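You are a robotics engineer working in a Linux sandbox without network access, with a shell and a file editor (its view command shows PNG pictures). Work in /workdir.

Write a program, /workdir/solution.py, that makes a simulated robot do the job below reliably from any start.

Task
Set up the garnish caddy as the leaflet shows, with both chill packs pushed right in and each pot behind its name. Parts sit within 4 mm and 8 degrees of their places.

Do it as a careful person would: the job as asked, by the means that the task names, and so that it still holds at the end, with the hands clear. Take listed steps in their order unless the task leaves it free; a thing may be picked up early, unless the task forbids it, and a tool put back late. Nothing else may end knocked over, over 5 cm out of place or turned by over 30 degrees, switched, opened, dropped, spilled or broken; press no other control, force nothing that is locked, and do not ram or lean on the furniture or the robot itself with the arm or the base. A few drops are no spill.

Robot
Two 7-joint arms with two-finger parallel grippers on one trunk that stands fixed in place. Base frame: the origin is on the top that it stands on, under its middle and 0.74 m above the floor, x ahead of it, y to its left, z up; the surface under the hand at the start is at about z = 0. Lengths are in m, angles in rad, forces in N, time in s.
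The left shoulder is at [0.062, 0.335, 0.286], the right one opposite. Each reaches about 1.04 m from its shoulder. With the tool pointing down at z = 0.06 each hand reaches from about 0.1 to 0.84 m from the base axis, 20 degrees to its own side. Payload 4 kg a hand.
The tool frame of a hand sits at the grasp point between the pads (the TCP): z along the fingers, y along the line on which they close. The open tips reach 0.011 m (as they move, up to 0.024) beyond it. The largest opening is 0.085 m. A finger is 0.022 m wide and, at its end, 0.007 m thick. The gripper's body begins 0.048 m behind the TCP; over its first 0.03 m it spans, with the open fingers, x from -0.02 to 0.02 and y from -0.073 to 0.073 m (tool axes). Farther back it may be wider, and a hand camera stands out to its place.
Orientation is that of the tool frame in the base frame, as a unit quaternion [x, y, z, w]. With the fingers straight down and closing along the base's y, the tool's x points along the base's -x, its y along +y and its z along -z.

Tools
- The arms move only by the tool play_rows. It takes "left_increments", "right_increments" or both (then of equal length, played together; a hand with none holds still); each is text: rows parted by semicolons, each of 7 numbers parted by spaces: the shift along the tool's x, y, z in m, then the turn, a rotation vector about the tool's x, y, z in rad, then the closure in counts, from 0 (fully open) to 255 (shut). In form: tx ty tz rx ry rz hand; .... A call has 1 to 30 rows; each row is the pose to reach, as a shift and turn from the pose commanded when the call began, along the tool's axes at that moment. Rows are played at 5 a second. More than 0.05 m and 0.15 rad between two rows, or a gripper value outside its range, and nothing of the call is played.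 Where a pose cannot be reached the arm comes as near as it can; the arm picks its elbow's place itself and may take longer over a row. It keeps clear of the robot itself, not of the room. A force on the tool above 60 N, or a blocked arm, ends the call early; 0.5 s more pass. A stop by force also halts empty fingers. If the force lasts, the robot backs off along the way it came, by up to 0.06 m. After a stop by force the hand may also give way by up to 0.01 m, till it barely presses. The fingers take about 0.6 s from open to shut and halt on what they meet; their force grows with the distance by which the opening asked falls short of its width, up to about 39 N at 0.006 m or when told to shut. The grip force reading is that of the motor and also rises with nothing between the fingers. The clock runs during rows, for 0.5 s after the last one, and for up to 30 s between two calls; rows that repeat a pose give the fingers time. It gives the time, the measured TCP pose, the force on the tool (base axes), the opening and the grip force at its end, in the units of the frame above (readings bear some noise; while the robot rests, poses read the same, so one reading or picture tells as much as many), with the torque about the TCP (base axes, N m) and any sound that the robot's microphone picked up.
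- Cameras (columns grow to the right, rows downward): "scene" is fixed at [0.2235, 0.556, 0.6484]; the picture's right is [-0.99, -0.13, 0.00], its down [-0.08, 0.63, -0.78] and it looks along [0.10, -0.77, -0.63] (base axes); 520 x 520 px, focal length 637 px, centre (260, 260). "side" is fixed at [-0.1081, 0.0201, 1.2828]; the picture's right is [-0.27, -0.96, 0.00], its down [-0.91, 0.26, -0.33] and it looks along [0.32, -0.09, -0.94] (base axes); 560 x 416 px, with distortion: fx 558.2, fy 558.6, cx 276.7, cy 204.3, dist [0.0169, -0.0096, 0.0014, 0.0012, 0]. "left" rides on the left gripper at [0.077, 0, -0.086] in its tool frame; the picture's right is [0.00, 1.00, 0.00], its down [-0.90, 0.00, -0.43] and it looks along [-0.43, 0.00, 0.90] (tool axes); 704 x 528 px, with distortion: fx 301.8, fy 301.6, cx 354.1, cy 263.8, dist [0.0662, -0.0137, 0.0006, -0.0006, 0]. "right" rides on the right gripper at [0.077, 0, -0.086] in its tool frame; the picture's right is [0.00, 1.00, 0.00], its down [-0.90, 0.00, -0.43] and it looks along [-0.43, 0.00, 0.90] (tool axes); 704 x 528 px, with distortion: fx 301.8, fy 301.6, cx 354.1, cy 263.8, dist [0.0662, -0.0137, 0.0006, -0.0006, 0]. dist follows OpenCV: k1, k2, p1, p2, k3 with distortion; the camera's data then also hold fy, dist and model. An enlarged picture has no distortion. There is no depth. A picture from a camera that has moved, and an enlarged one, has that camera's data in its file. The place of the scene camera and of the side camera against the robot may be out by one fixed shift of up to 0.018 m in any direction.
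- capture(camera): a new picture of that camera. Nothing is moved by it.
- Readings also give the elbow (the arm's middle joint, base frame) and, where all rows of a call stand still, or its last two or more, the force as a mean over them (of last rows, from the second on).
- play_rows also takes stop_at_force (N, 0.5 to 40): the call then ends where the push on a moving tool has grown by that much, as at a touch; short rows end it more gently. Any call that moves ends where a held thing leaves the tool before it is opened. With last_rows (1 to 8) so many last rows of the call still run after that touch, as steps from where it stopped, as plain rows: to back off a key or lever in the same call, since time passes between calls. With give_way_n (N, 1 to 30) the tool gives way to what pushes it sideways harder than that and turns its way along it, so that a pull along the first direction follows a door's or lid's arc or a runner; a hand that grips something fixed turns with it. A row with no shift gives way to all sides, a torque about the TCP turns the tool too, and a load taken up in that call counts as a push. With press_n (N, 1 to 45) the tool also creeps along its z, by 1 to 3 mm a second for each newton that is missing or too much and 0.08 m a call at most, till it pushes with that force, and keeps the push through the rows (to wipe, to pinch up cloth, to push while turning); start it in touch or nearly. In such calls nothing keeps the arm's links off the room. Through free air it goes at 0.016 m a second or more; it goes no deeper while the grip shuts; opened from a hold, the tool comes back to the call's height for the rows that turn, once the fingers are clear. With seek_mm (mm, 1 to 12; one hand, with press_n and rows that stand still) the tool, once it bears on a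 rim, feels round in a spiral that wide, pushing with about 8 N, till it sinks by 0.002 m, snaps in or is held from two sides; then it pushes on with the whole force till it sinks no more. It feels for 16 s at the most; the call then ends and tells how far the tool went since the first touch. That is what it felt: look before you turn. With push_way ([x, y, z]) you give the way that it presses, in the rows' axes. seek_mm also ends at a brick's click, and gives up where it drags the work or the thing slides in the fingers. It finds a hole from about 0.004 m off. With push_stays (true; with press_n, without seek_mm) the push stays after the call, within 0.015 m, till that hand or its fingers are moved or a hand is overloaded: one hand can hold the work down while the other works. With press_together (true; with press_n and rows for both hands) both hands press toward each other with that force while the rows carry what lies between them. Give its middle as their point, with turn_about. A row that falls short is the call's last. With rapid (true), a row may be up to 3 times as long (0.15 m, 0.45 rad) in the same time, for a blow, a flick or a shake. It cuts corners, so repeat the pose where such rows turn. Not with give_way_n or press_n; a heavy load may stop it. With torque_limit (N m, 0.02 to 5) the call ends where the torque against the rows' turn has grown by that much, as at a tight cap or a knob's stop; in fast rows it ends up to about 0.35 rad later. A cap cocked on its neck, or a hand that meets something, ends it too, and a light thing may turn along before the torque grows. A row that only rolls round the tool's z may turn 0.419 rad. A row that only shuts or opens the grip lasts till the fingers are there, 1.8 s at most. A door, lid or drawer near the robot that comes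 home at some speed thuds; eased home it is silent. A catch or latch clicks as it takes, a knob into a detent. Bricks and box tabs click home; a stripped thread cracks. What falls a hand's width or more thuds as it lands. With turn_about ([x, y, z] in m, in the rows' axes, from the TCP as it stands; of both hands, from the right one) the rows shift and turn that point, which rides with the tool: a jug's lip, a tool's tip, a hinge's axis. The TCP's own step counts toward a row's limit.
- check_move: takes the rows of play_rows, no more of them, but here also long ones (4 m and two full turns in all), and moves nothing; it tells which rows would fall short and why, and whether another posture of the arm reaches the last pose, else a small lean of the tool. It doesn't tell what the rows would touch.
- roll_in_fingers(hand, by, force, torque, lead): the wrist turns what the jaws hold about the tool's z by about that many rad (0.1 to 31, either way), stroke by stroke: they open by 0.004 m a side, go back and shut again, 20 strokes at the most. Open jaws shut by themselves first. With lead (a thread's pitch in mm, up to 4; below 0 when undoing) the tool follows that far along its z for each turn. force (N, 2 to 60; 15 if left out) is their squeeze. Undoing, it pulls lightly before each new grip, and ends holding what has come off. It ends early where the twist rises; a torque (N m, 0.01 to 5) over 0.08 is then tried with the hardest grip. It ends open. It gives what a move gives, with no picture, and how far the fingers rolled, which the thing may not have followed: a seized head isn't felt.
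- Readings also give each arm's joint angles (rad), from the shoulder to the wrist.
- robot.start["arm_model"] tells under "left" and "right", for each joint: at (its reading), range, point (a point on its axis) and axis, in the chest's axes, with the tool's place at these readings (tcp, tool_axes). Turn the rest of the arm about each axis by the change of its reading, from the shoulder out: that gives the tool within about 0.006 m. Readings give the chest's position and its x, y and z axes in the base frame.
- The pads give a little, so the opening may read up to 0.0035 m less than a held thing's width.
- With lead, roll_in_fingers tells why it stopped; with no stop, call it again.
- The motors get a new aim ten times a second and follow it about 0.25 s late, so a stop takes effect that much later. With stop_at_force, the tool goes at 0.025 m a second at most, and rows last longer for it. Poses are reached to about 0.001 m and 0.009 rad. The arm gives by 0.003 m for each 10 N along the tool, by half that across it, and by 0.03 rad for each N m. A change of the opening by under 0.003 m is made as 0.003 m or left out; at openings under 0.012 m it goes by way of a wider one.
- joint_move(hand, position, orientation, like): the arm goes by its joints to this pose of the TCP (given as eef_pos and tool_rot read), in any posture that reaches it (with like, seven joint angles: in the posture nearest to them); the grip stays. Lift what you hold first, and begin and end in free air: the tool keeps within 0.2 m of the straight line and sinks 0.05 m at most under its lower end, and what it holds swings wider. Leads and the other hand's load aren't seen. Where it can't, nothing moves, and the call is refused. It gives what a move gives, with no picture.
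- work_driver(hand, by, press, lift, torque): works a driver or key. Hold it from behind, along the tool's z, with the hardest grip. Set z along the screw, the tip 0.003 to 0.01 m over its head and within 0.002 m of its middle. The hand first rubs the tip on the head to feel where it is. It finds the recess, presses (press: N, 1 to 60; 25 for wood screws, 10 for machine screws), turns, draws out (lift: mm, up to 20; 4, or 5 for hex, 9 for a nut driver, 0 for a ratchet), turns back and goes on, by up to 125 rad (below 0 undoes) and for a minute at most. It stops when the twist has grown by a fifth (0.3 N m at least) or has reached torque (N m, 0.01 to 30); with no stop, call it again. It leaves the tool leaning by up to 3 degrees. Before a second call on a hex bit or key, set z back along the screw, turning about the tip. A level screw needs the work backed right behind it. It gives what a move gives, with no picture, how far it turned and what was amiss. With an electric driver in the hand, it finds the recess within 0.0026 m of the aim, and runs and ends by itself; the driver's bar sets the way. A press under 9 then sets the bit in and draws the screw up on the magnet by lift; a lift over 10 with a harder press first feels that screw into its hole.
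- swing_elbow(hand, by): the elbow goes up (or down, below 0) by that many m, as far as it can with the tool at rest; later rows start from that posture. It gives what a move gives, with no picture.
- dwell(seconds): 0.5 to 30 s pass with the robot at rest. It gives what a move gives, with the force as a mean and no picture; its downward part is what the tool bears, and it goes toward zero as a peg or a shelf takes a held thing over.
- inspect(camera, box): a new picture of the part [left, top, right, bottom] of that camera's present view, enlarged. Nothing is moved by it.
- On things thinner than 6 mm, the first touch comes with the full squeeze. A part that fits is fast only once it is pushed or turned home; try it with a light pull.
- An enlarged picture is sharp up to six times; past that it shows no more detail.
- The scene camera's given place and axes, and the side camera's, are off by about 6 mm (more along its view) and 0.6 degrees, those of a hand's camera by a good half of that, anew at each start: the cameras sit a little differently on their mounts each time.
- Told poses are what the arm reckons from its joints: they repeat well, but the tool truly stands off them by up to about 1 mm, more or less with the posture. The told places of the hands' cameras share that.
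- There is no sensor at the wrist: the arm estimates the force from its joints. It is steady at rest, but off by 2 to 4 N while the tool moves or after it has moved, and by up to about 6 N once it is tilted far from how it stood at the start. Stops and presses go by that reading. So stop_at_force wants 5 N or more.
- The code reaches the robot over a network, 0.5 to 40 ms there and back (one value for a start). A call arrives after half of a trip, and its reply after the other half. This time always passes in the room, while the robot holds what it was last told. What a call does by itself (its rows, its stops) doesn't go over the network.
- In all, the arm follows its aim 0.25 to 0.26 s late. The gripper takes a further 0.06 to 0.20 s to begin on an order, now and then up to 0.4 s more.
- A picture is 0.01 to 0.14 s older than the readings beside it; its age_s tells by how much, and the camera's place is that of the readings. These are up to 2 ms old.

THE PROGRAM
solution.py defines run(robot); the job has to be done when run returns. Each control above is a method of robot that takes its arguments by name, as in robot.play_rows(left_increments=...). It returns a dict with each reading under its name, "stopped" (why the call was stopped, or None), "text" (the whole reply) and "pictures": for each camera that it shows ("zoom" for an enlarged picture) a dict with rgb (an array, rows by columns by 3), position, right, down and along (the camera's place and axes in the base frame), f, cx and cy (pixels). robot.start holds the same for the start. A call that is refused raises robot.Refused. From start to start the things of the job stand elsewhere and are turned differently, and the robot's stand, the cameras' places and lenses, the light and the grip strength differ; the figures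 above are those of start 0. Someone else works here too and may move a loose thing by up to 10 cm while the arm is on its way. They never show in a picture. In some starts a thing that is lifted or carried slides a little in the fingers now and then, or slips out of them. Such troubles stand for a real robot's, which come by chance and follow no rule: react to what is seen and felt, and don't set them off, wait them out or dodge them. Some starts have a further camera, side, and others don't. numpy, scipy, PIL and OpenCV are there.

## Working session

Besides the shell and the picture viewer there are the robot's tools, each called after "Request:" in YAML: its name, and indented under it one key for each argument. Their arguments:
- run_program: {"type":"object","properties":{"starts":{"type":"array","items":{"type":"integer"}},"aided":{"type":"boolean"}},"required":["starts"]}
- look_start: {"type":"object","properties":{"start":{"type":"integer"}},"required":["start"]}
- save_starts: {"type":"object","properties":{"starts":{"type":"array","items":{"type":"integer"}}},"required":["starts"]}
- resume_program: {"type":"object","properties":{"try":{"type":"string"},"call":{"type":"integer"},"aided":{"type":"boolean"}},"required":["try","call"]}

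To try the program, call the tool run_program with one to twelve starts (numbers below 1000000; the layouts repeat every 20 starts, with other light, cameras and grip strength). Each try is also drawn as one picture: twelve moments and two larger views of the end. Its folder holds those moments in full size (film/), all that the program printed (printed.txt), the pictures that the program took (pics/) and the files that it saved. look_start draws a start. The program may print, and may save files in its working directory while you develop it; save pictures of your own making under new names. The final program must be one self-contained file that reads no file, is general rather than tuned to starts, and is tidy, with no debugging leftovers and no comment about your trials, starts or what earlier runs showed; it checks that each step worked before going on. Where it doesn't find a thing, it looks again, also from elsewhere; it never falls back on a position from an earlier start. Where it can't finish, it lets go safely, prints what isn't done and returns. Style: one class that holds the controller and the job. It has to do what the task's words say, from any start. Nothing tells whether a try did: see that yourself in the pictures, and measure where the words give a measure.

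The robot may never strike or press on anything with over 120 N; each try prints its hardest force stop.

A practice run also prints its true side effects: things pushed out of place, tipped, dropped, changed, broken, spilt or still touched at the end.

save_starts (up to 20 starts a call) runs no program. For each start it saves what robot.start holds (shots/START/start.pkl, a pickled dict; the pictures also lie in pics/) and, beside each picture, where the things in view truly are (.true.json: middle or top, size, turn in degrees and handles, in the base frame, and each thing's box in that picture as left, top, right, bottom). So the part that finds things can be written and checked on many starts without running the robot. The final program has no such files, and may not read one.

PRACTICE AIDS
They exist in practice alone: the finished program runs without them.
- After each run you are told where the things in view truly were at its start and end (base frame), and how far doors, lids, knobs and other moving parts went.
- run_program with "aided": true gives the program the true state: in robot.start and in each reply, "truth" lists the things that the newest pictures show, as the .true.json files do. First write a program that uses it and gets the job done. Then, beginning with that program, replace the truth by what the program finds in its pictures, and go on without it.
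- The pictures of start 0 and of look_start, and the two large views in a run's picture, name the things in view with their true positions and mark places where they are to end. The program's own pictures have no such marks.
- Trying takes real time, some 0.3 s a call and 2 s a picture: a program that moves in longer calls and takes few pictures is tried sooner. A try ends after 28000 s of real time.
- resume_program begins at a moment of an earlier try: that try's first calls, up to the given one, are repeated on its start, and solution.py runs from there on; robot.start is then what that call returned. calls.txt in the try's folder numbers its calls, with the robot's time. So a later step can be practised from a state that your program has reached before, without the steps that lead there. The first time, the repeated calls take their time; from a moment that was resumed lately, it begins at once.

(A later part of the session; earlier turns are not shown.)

Request:
run_program:
  starts: [4,14,15,16,17,18,19,20,22,23]
  aided: true

```text
start 4: the program ran to its end; ended at 566 s after 298 calls; force stops 0; side effects: none; picture: runs/014_start4/film.png
truly, at the start (base frame, m): chill pack middle [0.225, -0.332, 0.02], turned -94.0 degrees; chill pack middle [0.343, -0.334, 0.02], turned -86.0 degrees; divider middle [0.365, 0.125, 0.039], turned 0.0 degrees; divider middle [0.4, 0.125, 0.039], turned 0.0 degrees; divider middle [0.435, 0.125, 0.039], turned 0.0 degrees; cherry pot middle [0.285, 0.145, 0.037], turned -80.0 degrees; olive pot middle [0.19, 0.06, 0.037], turned -105.0 degrees; lemon pot middle [0.193, 0.145, 0.037], turned -85.0 degrees; onion pot middle [0.28, 0.067, 0.037], turned -98.0 degrees; clear hood middle [0.417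, -0.085, 0.042], turned -88.0 degrees; pick cup middle [0.179, -0.102, 0.046], turned 72.0 degrees; caddy leaflet middle [0.575, -0.105, 0.133], turned -90.0 degrees; divider block middle [0.4, 0.125, 0.022], turned -90.0 degrees; garnish caddy middle [0.31, -0.118, 0.04], turned -90.0 degrees; grey prep board middle [0.305, -0.105, 0.006], turned -90.0 degrees
truly, at the end (base frame, m): chill pack middle [0.225, -0.332, 0.02], turned -94.0 degrees; chill pack middle [0.343, -0.334, 0.02], turned -86.0 degrees; divider middle [0.31, -0.149, 0.062], turned -90.0 degrees; divider middle [0.31, -0.095, 0.062], turned -90.0 degrees; divider middle [0.31, -0.042, 0.062], turned -90.0 degrees; cherry pot middle [0.31, 0.129, 0.037], turned -79.0 degrees; olive pot middle [0.191, 0.059, 0.037], turned -104.0 degrees; lemon pot middle [0.217, -0.04, 0.036], turned -95.0 degrees; onion pot middle [0.279, 0.066, 0.037], turned -100.0 degrees; clear hood middle [0.417, -0.085, 0.042], turned -88.0 degrees; pick cup middle [0.213, -0.135, 0.046], turned 79.0 degrees; garnish caddy middle [0.31, -0.118, 0.04], turned -90.0 degrees; grey prep board middle [0.305, -0.105, 0.006], turned -90.0 degrees; caddy leaflet middle [0.575, -0.105, 0.133], turned -90.0 degrees; divider block middle [0.4, 0.125, 0.022], turned -90.0 degrees

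start 14: the program ran to its end; ended at 632 s after 318 calls; force stops 0; side effects: none; picture: runs/014_start14/film.png
truly, at the start (base frame, m): chill pack middle [0.275, -0.282, 0.02], turned -94.0 degrees; chill pack middle [0.407, -0.306, 0.02], turned -118.0 degrees; divider middle [0.415, 0.175, 0.039], turned 0.0 degrees; divider middle [0.45, 0.175, 0.039], turned 0.0 degrees; divider middle [0.485, 0.175, 0.039], turned 0.0 degrees; cherry pot middle [0.353, 0.192, 0.037], turned -128.0 degrees; olive pot middle [0.258, 0.09, 0.037], turned -92.0 degrees; lemon pot middle [0.243, 0.195, 0.037], turned -85.0 degrees; onion pot middle [0.33, 0.117, 0.037], turned -98.0 degrees; clear hood middle [0.467, -0.035, 0.042], turned -88.0 degrees; pick cup middle [0.475, -0.191, 0.046], turned 176.0 degrees; divider block middle [0.45, 0.175, 0.022], turned -90.0 degrees; garnish caddy middle [0.36, -0.068, 0.04], turned -90.0 degrees; caddy leaflet middle [0.625, -0.055, 0.133], turned -90.0 degrees; grey prep board middle [0.355, -0.055, 0.006], turned -90.0 degrees
truly, at the end (base frame, m): chill pack middle [0.275, -0.282, 0.02], turned -94.0 degrees; chill pack middle [0.407, -0.306, 0.02], turned -118.0 degrees; divider middle [0.399, 0.103, 0.024], turned 58.0 degrees; divider middle [0.416, 0.03, 0.014], turned -1.0 degrees; divider middle [0.475, 0.107, 0.014], turned 179.0 degrees; cherry pot middle [0.359, 0.034, 0.065], turned -178.0 degrees; olive pot middle [0.285, 0.061, 0.037], turned -117.0 degrees; lemon pot middle [0.359, -0.07, 0.065], turned -91.0 degrees; onion pot middle [0.365, -0.125, 0.079], turned -90.0 degrees; clear hood middle [0.5, -0.005, 0.042], turned -95.0 degrees; pick cup middle [0.451, -0.19, 0.046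], turned -173.0 degrees; garnish caddy middle [0.36, -0.068, 0.04], turned -90.0 degrees; grey prep board middle [0.355, -0.055, 0.006], turned -90.0 degrees; caddy leaflet middle [0.625, -0.055, 0.133], turned -90.0 degrees; divider block middle [0.45, 0.175, 0.022], turned -90.0 degrees

start 15: the program ran to its end; ended at 462 s after 230 calls; force stops 0; side effects: none; picture: runs/014_start15/film.png
truly, at the start (base frame, m): chill pack middle [0.275, -0.282, 0.02], turned -94.0 degrees; chill pack middle [0.393, -0.284, 0.02], turned -86.0 degrees; divider middle [0.415, 0.175, 0.039], turned 0.0 degrees; divider middle [0.45, 0.175, 0.039], turned 0.0 degrees; divider middle [0.485, 0.175, 0.039], turned 0.0 degrees; cherry pot middle [0.335, 0.195, 0.037], turned -80.0 degrees; olive pot middle [0.24, 0.11, 0.037], turned -105.0 degrees; lemon pot middle [0.232, 0.212, 0.037], turned 132.0 degrees; onion pot middle [0.33, 0.117, 0.037], turned -98.0 degrees; clear hood middle [0.467, -0.035, 0.042], turned -88.0 degrees; pick cup middle [0.28, -0.041, 0.046], turned -88.0 degrees; garnish caddy middle [0.36, -0.068, 0.04], turned -90.0 degrees; caddy leaflet middle [0.625, -0.055, 0.133], turned -90.0 degrees; grey prep board middle [0.355, -0.055, 0.006], turned -90.0 degrees; divider block middle [0.45, 0.175, 0.022], turned -90.0 degrees
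truly, at the end (base frame, m): chill pack middle [0.264, -0.282, 0.02], turned -92.0 degrees; chill pack middle [0.387, -0.284, 0.02], turned -85.0 degrees; divider middle [0.413, 0.175, 0.039], turned 0.0 degrees; divider middle [0.437, 0.125, 0.029], turned 90.0 degrees; divider middle [0.366, 0.009, 0.073], turned 90.0 degrees; cherry pot middle [0.335, 0.195, 0.037], turned -80.0 degrees; olive pot middle [0.24, 0.11, 0.037], turned -105.0 degrees; lemon pot middle [0.232, 0.212, 0.037], turned 132.0 degrees; onion pot middle [0.33, 0.117, 0.037], turned -98.0 degrees; clear hood middle [0.467, -0.035, 0.042], turned -88.0 degrees; pick cup middle [0.371, -0.124, 0.073], turned -68.0 degrees; garnish caddy middle [0.36, -0.068, 0.04], turned -90.0 degrees; grey prep board middle [0.355, -0.055, 0.006], turned -90.0 degrees; caddy leaflet middle [0.625, -0.055, 0.133], turned -90.0 degrees; divider block middle [0.449, 0.175, 0.022], turned -90.0 degrees

start 16: the program ran to its end; ended at 584 s after 314 calls; force stops 0; side effects: none; picture: runs/014_start16/film.png
truly, at the start (base frame, m): chill pack middle [0.275, -0.282, 0.02], turned -94.0 degrees; chill pack middle [0.393, -0.284, 0.02], turned -86.0 degrees; divider middle [0.415, 0.175, 0.039], turned 0.0 degrees; divider middle [0.45, 0.175, 0.039], turned 0.0 degrees; divider middle [0.485, 0.175, 0.039], turned 0.0 degrees; cherry pot middle [0.335, 0.195, 0.037], turned -80.0 degrees; olive pot middle [0.24, 0.11, 0.037], turned -105.0 degrees; lemon pot middle [0.257, 0.211, 0.037], turned 152.0 degrees; onion pot middle [0.33, 0.117, 0.037], turned -98.0 degrees; clear hood middle [0.467, -0.035, 0.042], turned -88.0 degrees; pick cup middle [0.487, -0.344, 0.046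], turned -87.0 degrees; garnish caddy middle [0.36, -0.068, 0.04], turned -90.0 degrees; caddy leaflet middle [0.625, -0.055, 0.133], turned -90.0 degrees; divider block middle [0.45, 0.175, 0.022], turned -90.0 degrees; grey prep board middle [0.355, -0.055, 0.006], turned -90.0 degrees
truly, at the end (base frame, m): chill pack middle [0.275, -0.282, 0.02], turned -94.0 degrees; chill pack middle [0.393, -0.284, 0.02], turned -86.0 degrees; divider middle [0.36, -0.099, 0.062], turned -90.0 degrees; divider middle [0.36, -0.045, 0.062], turned -90.0 degrees; divider middle [0.36, 0.008, 0.062], turned -90.0 degrees; cherry pot middle [0.301, 0.185, 0.036], turned 160.0 degrees; olive pot middle [0.241, 0.109, 0.037], turned -102.0 degrees; lemon pot middle [0.257, 0.212, 0.037], turned 153.0 degrees; onion pot middle [0.361, 0.036, 0.089], turned -35.0 degrees; clear hood middle [0.465, -0.036, 0.042], turned -88.0 degrees; pick cup middle [0.487, -0.385, 0.015], turned 180.0 degrees; garnish caddy middle [0.36, -0.068, 0.04], turned -90.0 degrees; grey prep board middle [0.355, -0.055, 0.006], turned -90.0 degrees; caddy leaflet middle [0.625, -0.055, 0.133], turned -90.0 degrees; divider block middle [0.449, 0.175, 0.022], turned -90.0 degrees

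start 17: the program ran to its end; ended at 596 s after 306 calls; force stops 0; side effects: none; picture: runs/014_start17/film.png
truly, at the start (base frame, m): chill pack middle [0.275, -0.282, 0.02], turned -94.0 degrees; chill pack middle [0.393, -0.284, 0.02], turned -86.0 degrees; divider middle [0.415, 0.175, 0.039], turned 0.0 degrees; divider middle [0.45, 0.175, 0.039], turned 0.0 degrees; divider middle [0.485, 0.175, 0.039], turned 0.0 degrees; cherry pot middle [0.335, 0.195, 0.037], turned -80.0 degrees; olive pot middle [0.24, 0.11, 0.037], turned -105.0 degrees; lemon pot middle [0.224, 0.2, 0.037], turned 29.0 degrees; onion pot middle [0.33, 0.117, 0.037], turned -98.0 degrees; clear hood middle [0.467, -0.035, 0.042], turned -88.0 degrees; pick cup middle [0.251, -0.172, 0.046], turned 85.0 degrees; divider block middle [0.45, 0.175, 0.022], turned -90.0 degrees; garnish caddy middle [0.36, -0.068, 0.04], turned -90.0 degrees; grey prep board middle [0.355, -0.055, 0.006], turned -90.0 degrees; caddy leaflet middle [0.625, -0.055, 0.133], turned -90.0 degrees
truly, at the end (base frame, m): chill pack middle [0.275, -0.282, 0.02], turned -94.0 degrees; chill pack middle [0.393, -0.284, 0.02], turned -86.0 degrees; divider middle [0.387, 0.124, 0.025], turned -173.0 degrees; divider middle [0.45, 0.176, 0.039], turned 0.0 degrees; divider middle [0.472, 0.105, 0.014], turned -150.0 degrees; cherry pot middle [0.361, 0.034, 0.065], turned -90.0 degrees; olive pot middle [0.36, -0.039, 0.075], turned -180.0 degrees; lemon pot middle [0.309, 0.196, 0.037], turned 47.0 degrees; onion pot middle [0.331, 0.114, 0.037], turned -96.0 degrees; clear hood middle [0.428, -0.037, 0.042], turned -90.0 degrees; pick cup middle [0.299, -0.177, 0.046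], turned 79.0 degrees; garnish caddy middle [0.36, -0.068, 0.04], turned -90.0 degrees; grey prep board middle [0.355, -0.055, 0.006], turned -90.0 degrees; caddy leaflet middle [0.625, -0.055, 0.133], turned -90.0 degrees; divider block middle [0.449, 0.175, 0.022], turned -90.0 degrees

start 18: the program ran to its end; ended at 471 s after 228 calls; force stops 0; side effects: none; picture: runs/014_start18/film.png
truly, at the start (base frame, m): chill pack middle [0.275, -0.282, 0.02], turned -94.0 degrees; chill pack middle [0.393, -0.284, 0.02], turned -86.0 degrees; divider middle [0.415, 0.175, 0.039], turned 0.0 degrees; divider middle [0.45, 0.175, 0.039], turned 0.0 degrees; divider middle [0.485, 0.175, 0.039], turned 0.0 degrees; cherry pot middle [0.335, 0.195, 0.037], turned -80.0 degrees; olive pot middle [0.24, 0.11, 0.037], turned -105.0 degrees; lemon pot middle [0.243, 0.195, 0.037], turned -85.0 degrees; onion pot middle [0.33, 0.117, 0.037], turned -98.0 degrees; clear hood middle [0.467, -0.035, 0.042], turned -88.0 degrees; pick cup middle [0.293, -0.084, 0.046], turned -24.0 degrees; garnish caddy middle [0.36, -0.068, 0.04], turned -90.0 degrees; divider block middle [0.45, 0.175, 0.022], turned -90.0 degrees; caddy leaflet middle [0.625, -0.055, 0.133], turned -90.0 degrees; grey prep board middle [0.355, -0.055, 0.006], turned -90.0 degrees
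truly, at the end (base frame, m): chill pack middle [0.266, -0.193, 0.02], turned -92.0 degrees; chill pack middle [0.388, -0.285, 0.02], turned -84.0 degrees; divider middle [0.366, -0.052, 0.058], turned 0.0 degrees; divider middle [0.444, 0.164, 0.054], turned 5.0 degrees; divider middle [0.485, 0.177, 0.039], turned 0.0 degrees; cherry pot middle [0.335, 0.195, 0.037], turned -80.0 degrees; olive pot middle [0.24, 0.11, 0.037], turned -105.0 degrees; lemon pot middle [0.243, 0.195, 0.037], turned -85.0 degrees; onion pot middle [0.33, 0.117, 0.037], turned -98.0 degrees; clear hood middle [0.467, -0.035, 0.042], turned -88.0 degrees; pick cup middle [0.312, -0.112, 0.046], turned -30.0 degrees; garnish caddy middle [0.36, -0.068, 0.04], turned -90.0 degrees; grey prep board middle [0.355, -0.055, 0.006], turned -90.0 degrees; caddy leaflet middle [0.625, -0.055, 0.133], turned -90.0 degrees; divider block middle [0.449, 0.175, 0.022], turned -90.0 degrees

start 19: the program ran to its end; ended at 585 s after 311 calls; force stops 0; side effects: none; picture: runs/014_start19/film.png
truly, at the start (base frame, m): chill pack middle [0.275, -0.282, 0.02], turned -94.0 degrees; chill pack middle [0.403, -0.319, 0.02], turned -100.0 degrees; divider middle [0.415, 0.175, 0.039], turned 0.0 degrees; divider middle [0.45, 0.175, 0.039], turned 0.0 degrees; divider middle [0.485, 0.175, 0.039], turned 0.0 degrees; cherry pot middle [0.335, 0.195, 0.037], turned -80.0 degrees; olive pot middle [0.24, 0.11, 0.037], turned -105.0 degrees; lemon pot middle [0.243, 0.195, 0.037], turned -85.0 degrees; onion pot middle [0.33, 0.117, 0.037], turned -98.0 degrees; clear hood middle [0.467, -0.035, 0.042], turned -88.0 degrees; pick cup middle [0.484, -0.3, 0.046],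 turned 3.0 degrees; divider block middle [0.45, 0.175, 0.022], turned -90.0 degrees; caddy leaflet middle [0.625, -0.055, 0.133], turned -90.0 degrees; garnish caddy middle [0.36, -0.068, 0.04], turned -90.0 degrees; grey prep board middle [0.355, -0.055, 0.006], turned -90.0 degrees
truly, at the end (base frame, m): chill pack middle [0.275, -0.282, 0.02], turned -94.0 degrees; chill pack middle [0.403, -0.319, 0.02], turned -100.0 degrees; divider middle [0.361, -0.098, 0.062], turned -91.0 degrees; divider middle [0.36, -0.045, 0.062], turned -91.0 degrees; divider middle [0.36, 0.009, 0.062], turned -90.0 degrees; cherry pot middle [0.337, 0.193, 0.037], turned -80.0 degrees; olive pot middle [0.27, 0.073, 0.037], turned -104.0 degrees; lemon pot middle [0.281, 0.125, 0.037], turned -106.0 degrees; onion pot middle [0.332, 0.119, 0.037], turned -100.0 degrees; clear hood middle [0.436, -0.038, 0.042], turned -88.0 degrees; pick cup middle [0.482, -0.297, 0.046], turned -1.0 degrees; garnish caddy middle [0.36, -0.068, 0.04], turned -90.0 degrees; grey prep board middle [0.355, -0.055, 0.006], turned -90.0 degrees; caddy leaflet middle [0.625, -0.055, 0.133], turned -90.0 degrees; divider block middle [0.45, 0.175, 0.022], turned -90.0 degrees

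start 20: the program ran to its end; ended at 536 s after 337 calls; force stops 0; side effects: none; picture: runs/014_start20/film.png
truly, at the start (base frame, m): chill pack middle [0.275, -0.332, 0.02], turned -94.0 degrees; chill pack middle [0.393, -0.334, 0.02], turned -86.0 degrees; divider middle [0.415, 0.125, 0.039], turned 0.0 degrees; divider middle [0.45, 0.125, 0.039], turned 0.0 degrees; divider middle [0.485, 0.125, 0.039], turned 0.0 degrees; cherry pot middle [0.335, 0.145, 0.037], turned -80.0 degrees; olive pot middle [0.257, 0.042, 0.037], turned -56.0 degrees; lemon pot middle [0.243, 0.145, 0.037], turned -85.0 degrees; onion pot middle [0.33, 0.067, 0.037], turned -98.0 degrees; clear hood middle [0.467, -0.085, 0.042], turned -88.0 degrees; pick cup middle [0.25, -0.161, 0.046], turned 166.0 degrees; divider block middle [0.45, 0.125, 0.022], turned -90.0 degrees; garnish caddy middle [0.36, -0.118, 0.04], turned -90.0 degrees; grey prep board middle [0.355, -0.105, 0.006], turned -90.0 degrees; caddy leaflet middle [0.625, -0.105, 0.133], turned -90.0 degrees
truly, at the end (base frame, m): chill pack middle [0.275, -0.332, 0.02], turned -94.0 degrees; chill pack middle [0.393, -0.334, 0.02], turned -86.0 degrees; divider middle [0.364, -0.099, 0.057], turned 0.0 degrees; divider middle [0.449, 0.125, 0.039], turned 0.0 degrees; divider middle [0.482, 0.074, 0.028], turned 90.0 degrees; cherry pot middle [0.36, -0.016, 0.065], turned -90.0 degrees; olive pot middle [0.281, 0.014, 0.037], turned -39.0 degrees; lemon pot middle [0.467, -0.232, 0.037], turned -90.0 degrees; onion pot middle [0.33, 0.067, 0.037], turned -98.0 degrees; clear hood middle [0.467, -0.085, 0.042], turned -88.0 degrees; pick cup middle [0.25, -0.161, 0.046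], turned 166.0 degrees; garnish caddy middle [0.36, -0.118, 0.04], turned -90.0 degrees; caddy leaflet middle [0.625, -0.105, 0.133], turned -90.0 degrees; grey prep board middle [0.355, -0.105, 0.006], turned -90.0 degrees; divider block middle [0.45, 0.125, 0.022], turned -90.0 degrees

start 22: the program ran to its end; ended at 597 s after 320 calls; force stops 0; side effects: none; picture: runs/014_start22/film.png
truly, at the start (base frame, m): chill pack middle [0.225, -0.282, 0.02], turned -94.0 degrees; chill pack middle [0.344, -0.33, 0.02], turned 5.0 degrees; divider middle [0.365, 0.175, 0.039], turned 0.0 degrees; divider middle [0.4, 0.175, 0.039], turned 0.0 degrees; divider middle [0.435, 0.175, 0.039], turned 0.0 degrees; cherry pot middle [0.285, 0.195, 0.037], turned -80.0 degrees; olive pot middle [0.172, 0.093, 0.037], turned -176.0 degrees; lemon pot middle [0.195, 0.176, 0.037], turned 141.0 degrees; onion pot middle [0.28, 0.117, 0.037], turned -98.0 degrees; clear hood middle [0.417, -0.035, 0.042], turned -88.0 degrees; pick cup middle [0.201, -0.129, 0.046], turned -152.0 degrees; caddy leaflet middle [0.575, -0.055, 0.133], turned -90.0 degrees; divider block middle [0.4, 0.175, 0.022], turned -90.0 degrees; garnish caddy middle [0.31, -0.068, 0.04], turned -90.0 degrees; grey prep board middle [0.305, -0.055, 0.006], turned -90.0 degrees
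truly, at the end (base frame, m): chill pack middle [0.225, -0.282, 0.02], turned -94.0 degrees; chill pack middle [0.344, -0.33, 0.02], turned 5.0 degrees; divider middle [0.31, -0.098, 0.062], turned -90.0 degrees; divider middle [0.31, -0.045, 0.062], turned -90.0 degrees; divider middle [0.31, 0.009, 0.062], turned -90.0 degrees; cherry pot middle [0.284, 0.18, 0.036], turned -98.0 degrees; olive pot middle [0.211, 0.059, 0.037], turned -177.0 degrees; lemon pot middle [0.194, 0.176, 0.037], turned 140.0 degrees; onion pot middle [0.307, -0.017, 0.096], turned -107.0 degrees; clear hood middle [0.416, -0.034, 0.042], turned -88.0 degrees; pick cup middle [0.201, -0.13, 0.046], turned -147.0 degrees; garnish caddy middle [0.31, -0.068, 0.04], turned -90.0 degrees; caddy leaflet middle [0.575, -0.055, 0.133], turned -90.0 degrees; grey prep board middle [0.305, -0.055, 0.006], turned -90.0 degrees; divider block middle [0.4, 0.175, 0.022], turned -90.0 degrees

start 23: the program ran to its end; ended at 567 s after 300 calls; force stops 0; side effects: none; picture: runs/014_start23/film.png
truly, at the start (base frame, m): chill pack middle [0.268, -0.286, 0.02], turned -22.0 degrees; chill pack middle [0.393, -0.284, 0.02], turned -86.0 degrees; divider middle [0.415, 0.175, 0.039], turned 0.0 degrees; divider middle [0.45, 0.175, 0.039], turned 0.0 degrees; divider middle [0.485, 0.175, 0.039], turned 0.0 degrees; cherry pot middle [0.325, 0.213, 0.037], turned -156.0 degrees; olive pot middle [0.24, 0.11, 0.037], turned -105.0 degrees; lemon pot middle [0.243, 0.195, 0.037], turned -85.0 degrees; onion pot middle [0.33, 0.117, 0.037], turned -98.0 degrees; clear hood middle [0.467, -0.035, 0.042], turned -88.0 degrees; pick cup middle [0.484, -0.304, 0.046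], turned -44.0 degrees; divider block middle [0.45, 0.175, 0.022], turned -90.0 degrees; garnish caddy middle [0.36, -0.068, 0.04], turned -90.0 degrees; caddy leaflet middle [0.625, -0.055, 0.133], turned -90.0 degrees; grey prep board middle [0.355, -0.055, 0.006], turned -90.0 degrees
truly, at the end (base frame, m): chill pack middle [0.268, -0.286, 0.02], turned -22.0 degrees; chill pack middle [0.393, -0.284, 0.02], turned -86.0 degrees; divider middle [0.399, 0.098, 0.034], turned -25.0 degrees; divider middle [0.447, 0.17, 0.054], turned -2.0 degrees; divider middle [0.484, 0.177, 0.039], turned 0.0 degrees; cherry pot middle [0.36, 0.035, 0.065], turned -180.0 degrees; olive pot middle [0.268, 0.029, 0.037], turned -102.0 degrees; lemon pot middle [0.36, -0.072, 0.065], turned -90.0 degrees; onion pot middle [0.341, 0.04, 0.115], turned -86.0 degrees; clear hood middle [0.503, -0.042, 0.04], turned -90.0 degrees; pick cup middle [0.475, -0.2, 0.027], turned 117.0 degrees; garnish caddy middle [0.36, -0.068, 0.04], turned -90.0 degrees; grey prep board middle [0.355, -0.055, 0.006], turned -90.0 degrees; caddy leaflet middle [0.625, -0.055, 0.133], turned -90.0 degrees; divider block middle [0.45, 0.175, 0.022], turned -90.0 degrees
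```

```bash
cd /workdir; for d in runs/014_start*; do echo "== $d"; grep -E "DROP|!! skip|Traceback|view failed" $d/log.txt | sed -e "s/{'kind': //" -e "s/'row': /r/" -e "s/'lift': /l/" -e "s/, 'index': [0-9]*}//" -e 's/  */ /g' -e 's/^\[\([0-9]*\) [0-9]*s\] DROP/\1/' | cut -c1-120; done
```

```text
== runs/014_start14
60 'divider', r8, l6 [398. 90. 101.] [([0.42, 0.104, 0.024], 59.0, 90)] 5
92 'divider', r13, l6 [388. 21. 105.] [([0.403, 0.049, 0.034], -2.0, 25)] 5
124 'divider', r9, l6 [437. 111. 105.] [([0.419, 0.103, 0.023], 142.0, 112)] 5
180 'olive pot', r11, l8 [297. 48. 127.] [([0.285, 0.061, 0.037], -117.0, 0)] 5
258 'onion pot', r17, l8 [ 360. -125. 128.] [([0.365, -0.125, 0.079], -90.0, 25)] 5
287 'pick cup', r6, l6 [ 429. -188. 113.] [([0.451, -0.19, 0.046], -173.0, 0)] 5
318 'hood', r10, l8 [380. -42. 132.] [([0.5, -0.005, 0.042], -95.0, 180)] 5
== runs/014_start15
56 'chill pack', r6, l7 [ 274. -259. 100.] [([0.264, -0.282, 0.02], -92.0, 0)] 5
104 'chill pack', r3, l7 [ 392. -284. 76.] [([0.387, -0.284, 0.02], -85.0, 0)] 5
134 'divider', r4, l6 [414. 175. 102.] [([0.413, 0.175, 0.039], 0.0, 6)] 4
166 'divider', r9, l6 [415. 90. 105.] [([0.437, 0.126, 0.029], 90.0, 75)] 5
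198 'divider', r18, l6 [360. 9. 106.] [([0.366, 0.009, 0.073], 90.0, 32)] 5
230 'pick cup', r10, l6 [ 349. -164. 114.] [([0.371, -0.124, 0.073], -68.0, 47)] 5
== runs/014_start16
138 'cherry pot', r10, l8 [348. 104. 122.] [([0.301, 0.185, 0.036], 160.0, 90)] 5
170 'olive pot', r6, l8 [240. 111. 122.] [([0.241, 0.109, 0.037], -102.0, 0)] 5
217 'lemon pot', r9, l8 [257. 210. 79.] [([0.257, 0.212, 0.037], 153.0, 0)] 4
251 'onion pot', r11, l8 [344. -5. 121.] [([0.361, 0.035, 0.089], -35.0, 56)] 5
283 'pick cup', r4, l6 [ 487. -344. 113.] [([0.487, -0.385, 0.015], 180.0, 90)] 5
314 'hood', r7, l8 [444. -38. 126.] [([0.465, -0.036, 0.042], -88.0, 0)] 5
== runs/014_start17
60 'divider', r9, l6 [393. 70. 101.] [([0.388, 0.123, 0.025], -174.0, 56)] 5
92 'divider', r5, l6 [442. 158. 105.] [([0.45, 0.176, 0.039], 0.0, 0)] 5
124 'divider', r9, l6 [435. 111. 105.] [([0.472, 0.105, 0.014], -95.0, 90)] 5
180 'olive pot', r15, l8 [359. -18. 127.] [([0.36, -0.039, 0.075], 180.0, 90)] 5
[208 407s] !! skip the lemon pot is not between the fingers
245 'onion pot', r8, l8 [336. 67. 127.] [([0.331, 0.114, 0.037], -96.0, 0)] 5
275 'pick cup', r6, l6 [ 294. -178. 113.] [([0.299, -0.177, 0.046], 79.0, 0)] 5
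306 'hood', r9, l8 [403. -41. 131.] [([0.428, -0.037, 0.042], -90.0, 0)] 5
== runs/014_start18
58 'chill pack', r10, l7 [ 276. -168. 101.] [([0.266, -0.193, 0.02], -92.0, 0)] 5
106 'chill pack', r6, l7 [ 384. -262. 100.] [([0.388, -0.285, 0.02], -84.0, 0)] 5
140 'divider', r15, l6 [368. -56. 101.] [([0.366, -0.052, 0.058], 0.0, 104)] 5
168 'divider', r6, l6 [437. 142. 105.] [([0.444, 0.164, 0.054], 5.0, 0)] 4
196 'divider', r5, l6 [475. 164. 105.] [([0.485, 0.177, 0.039], 0.0, 3)] 4
228 'pick cup', r8, l6 [ 318. -122. 114.] [([0.312, -0.112, 0.046], -30.0, 0)] 5
== runs/014_start19
138 'cherry pot', r8, l8 [342. 150. 122.] [([0.337, 0.193, 0.037], -80.0, 0)] 5
170 'olive pot', r9, l8 [286. 63. 122.] [([0.272, 0.078, 0.037], -105.0, 0)] 5
218 'lemon pot', r11, l8 [285. 100. 121.] [([0.281, 0.125, 0.037], -106.0, 0)] 4
248 'onion pot', r5, l8 [331. 120. 111.] [([0.332, 0.119, 0.037], -100.0, 0)] 4
280 'pick cup', r6, l6 [ 449. -267. 113.] [([0.482, -0.297, 0.046], -1.0, 0)] 5
311 'hood', r8, l8 [423. -38. 127.] [([0.436, -0.038, 0.042], -88.0, 0)] 5
== runs/014_start20
60 'divider', r15, l6 [ 369. -107. 102.] [([0.364, -0.098, 0.057], 0.0, 97)] 5
92 'divider', r7, l6 [450. 125. 94.] [([0.449, 0.125, 0.039], 0.0, 0)] 5
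124 'divider', r8, l6 [446. 74. 105.] [([0.482, 0.076, 0.029], 90.0, 94)] 5
180 'olive pot', r8, l8 [283. 15. 127.] [([0.281, 0.014, 0.037], -39.0, 0)] 5
[291 477s] !! skip the lemon pot does not go in
[302 497s] !! skip the arm fell short
[314 513s] !! skip the arm fell short
[326 527s] !! skip the arm fell short
== runs/014_start22
138 'cherry pot', r9, l8 [295. 126. 121.] [([0.284, 0.18, 0.036], -103.0, 90)] 5
170 'olive pot', r10, l8 [241. 37. 121.] [([0.211, 0.059, 0.037], -177.0, 0)] 5
222 'lemon pot', r4, l8 [195. 175. 100.] [([0.194, 0.176, 0.037], 140.0, 0)] 5
256 'onion pot', r12, l8 [297. -29. 121.] [([0.307, -0.016, 0.097], -107.0, 52)] 5
288 'pick cup', r5, l6 [ 223. -140. 114.] [([0.201, -0.13, 0.046], -147.0, 0)] 5
320 'hood', r3, l8 [417. -35. 95.] [([0.416, -0.034, 0.042], -88.0, 0)] 5
== runs/014_start23
60 'divider', r9, l6 [394. 70. 101.] [([0.399, 0.098, 0.034], -25.0, 0)] 5
92 'divider', r6, l6 [437. 141. 105.] [([0.447, 0.17, 0.054], -2.0, 0)] 5
124 'divider', r5, l6 [475. 162. 106.] [([0.484, 0.177, 0.039], 0.0, 0)] 5
[156 298s] !! skip the olive pot is not between the fingers
237 'onion pot', r11, l8 [345. -4. 127.] [([0.341, 0.04, 0.115], -86.0, 0)] 5
269 'pick cup', r8, l6 [ 413. -237. 113.] [([0.462, -0.169, 0.027], -104.0, 90)] 5
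300 'hood', r10, l8 [383. -43. 132.] [([0.503, -0.042, 0.04], -90.0, 136)] 5
== runs/014_start4
[110 188s] !! skip the fingers met something over the cherry pot
147 'olive pot', r4, l8 [190. 61. 101.] [([0.191, 0.059, 0.037], -104.0, 0)] 5
199 'lemon pot', r14, l8 [260. -7. 121.] [([0.217, -0.04, 0.036], -94.0, 90)] 5
233 'onion pot', r4, l8 [280. 67. 101.] [([0.279, 0.066, 0.037], -100.0, 0)] 5
267 'pick cup', r7, l6 [ 228. -152. 113.] [([0.213, -0.135, 0.046], 79.0, 0)] 5
298 'hood', r7, l8 [395. -87. 126.] [([0.417, -0.085, 0.042], -88.0, 0)] 5
```

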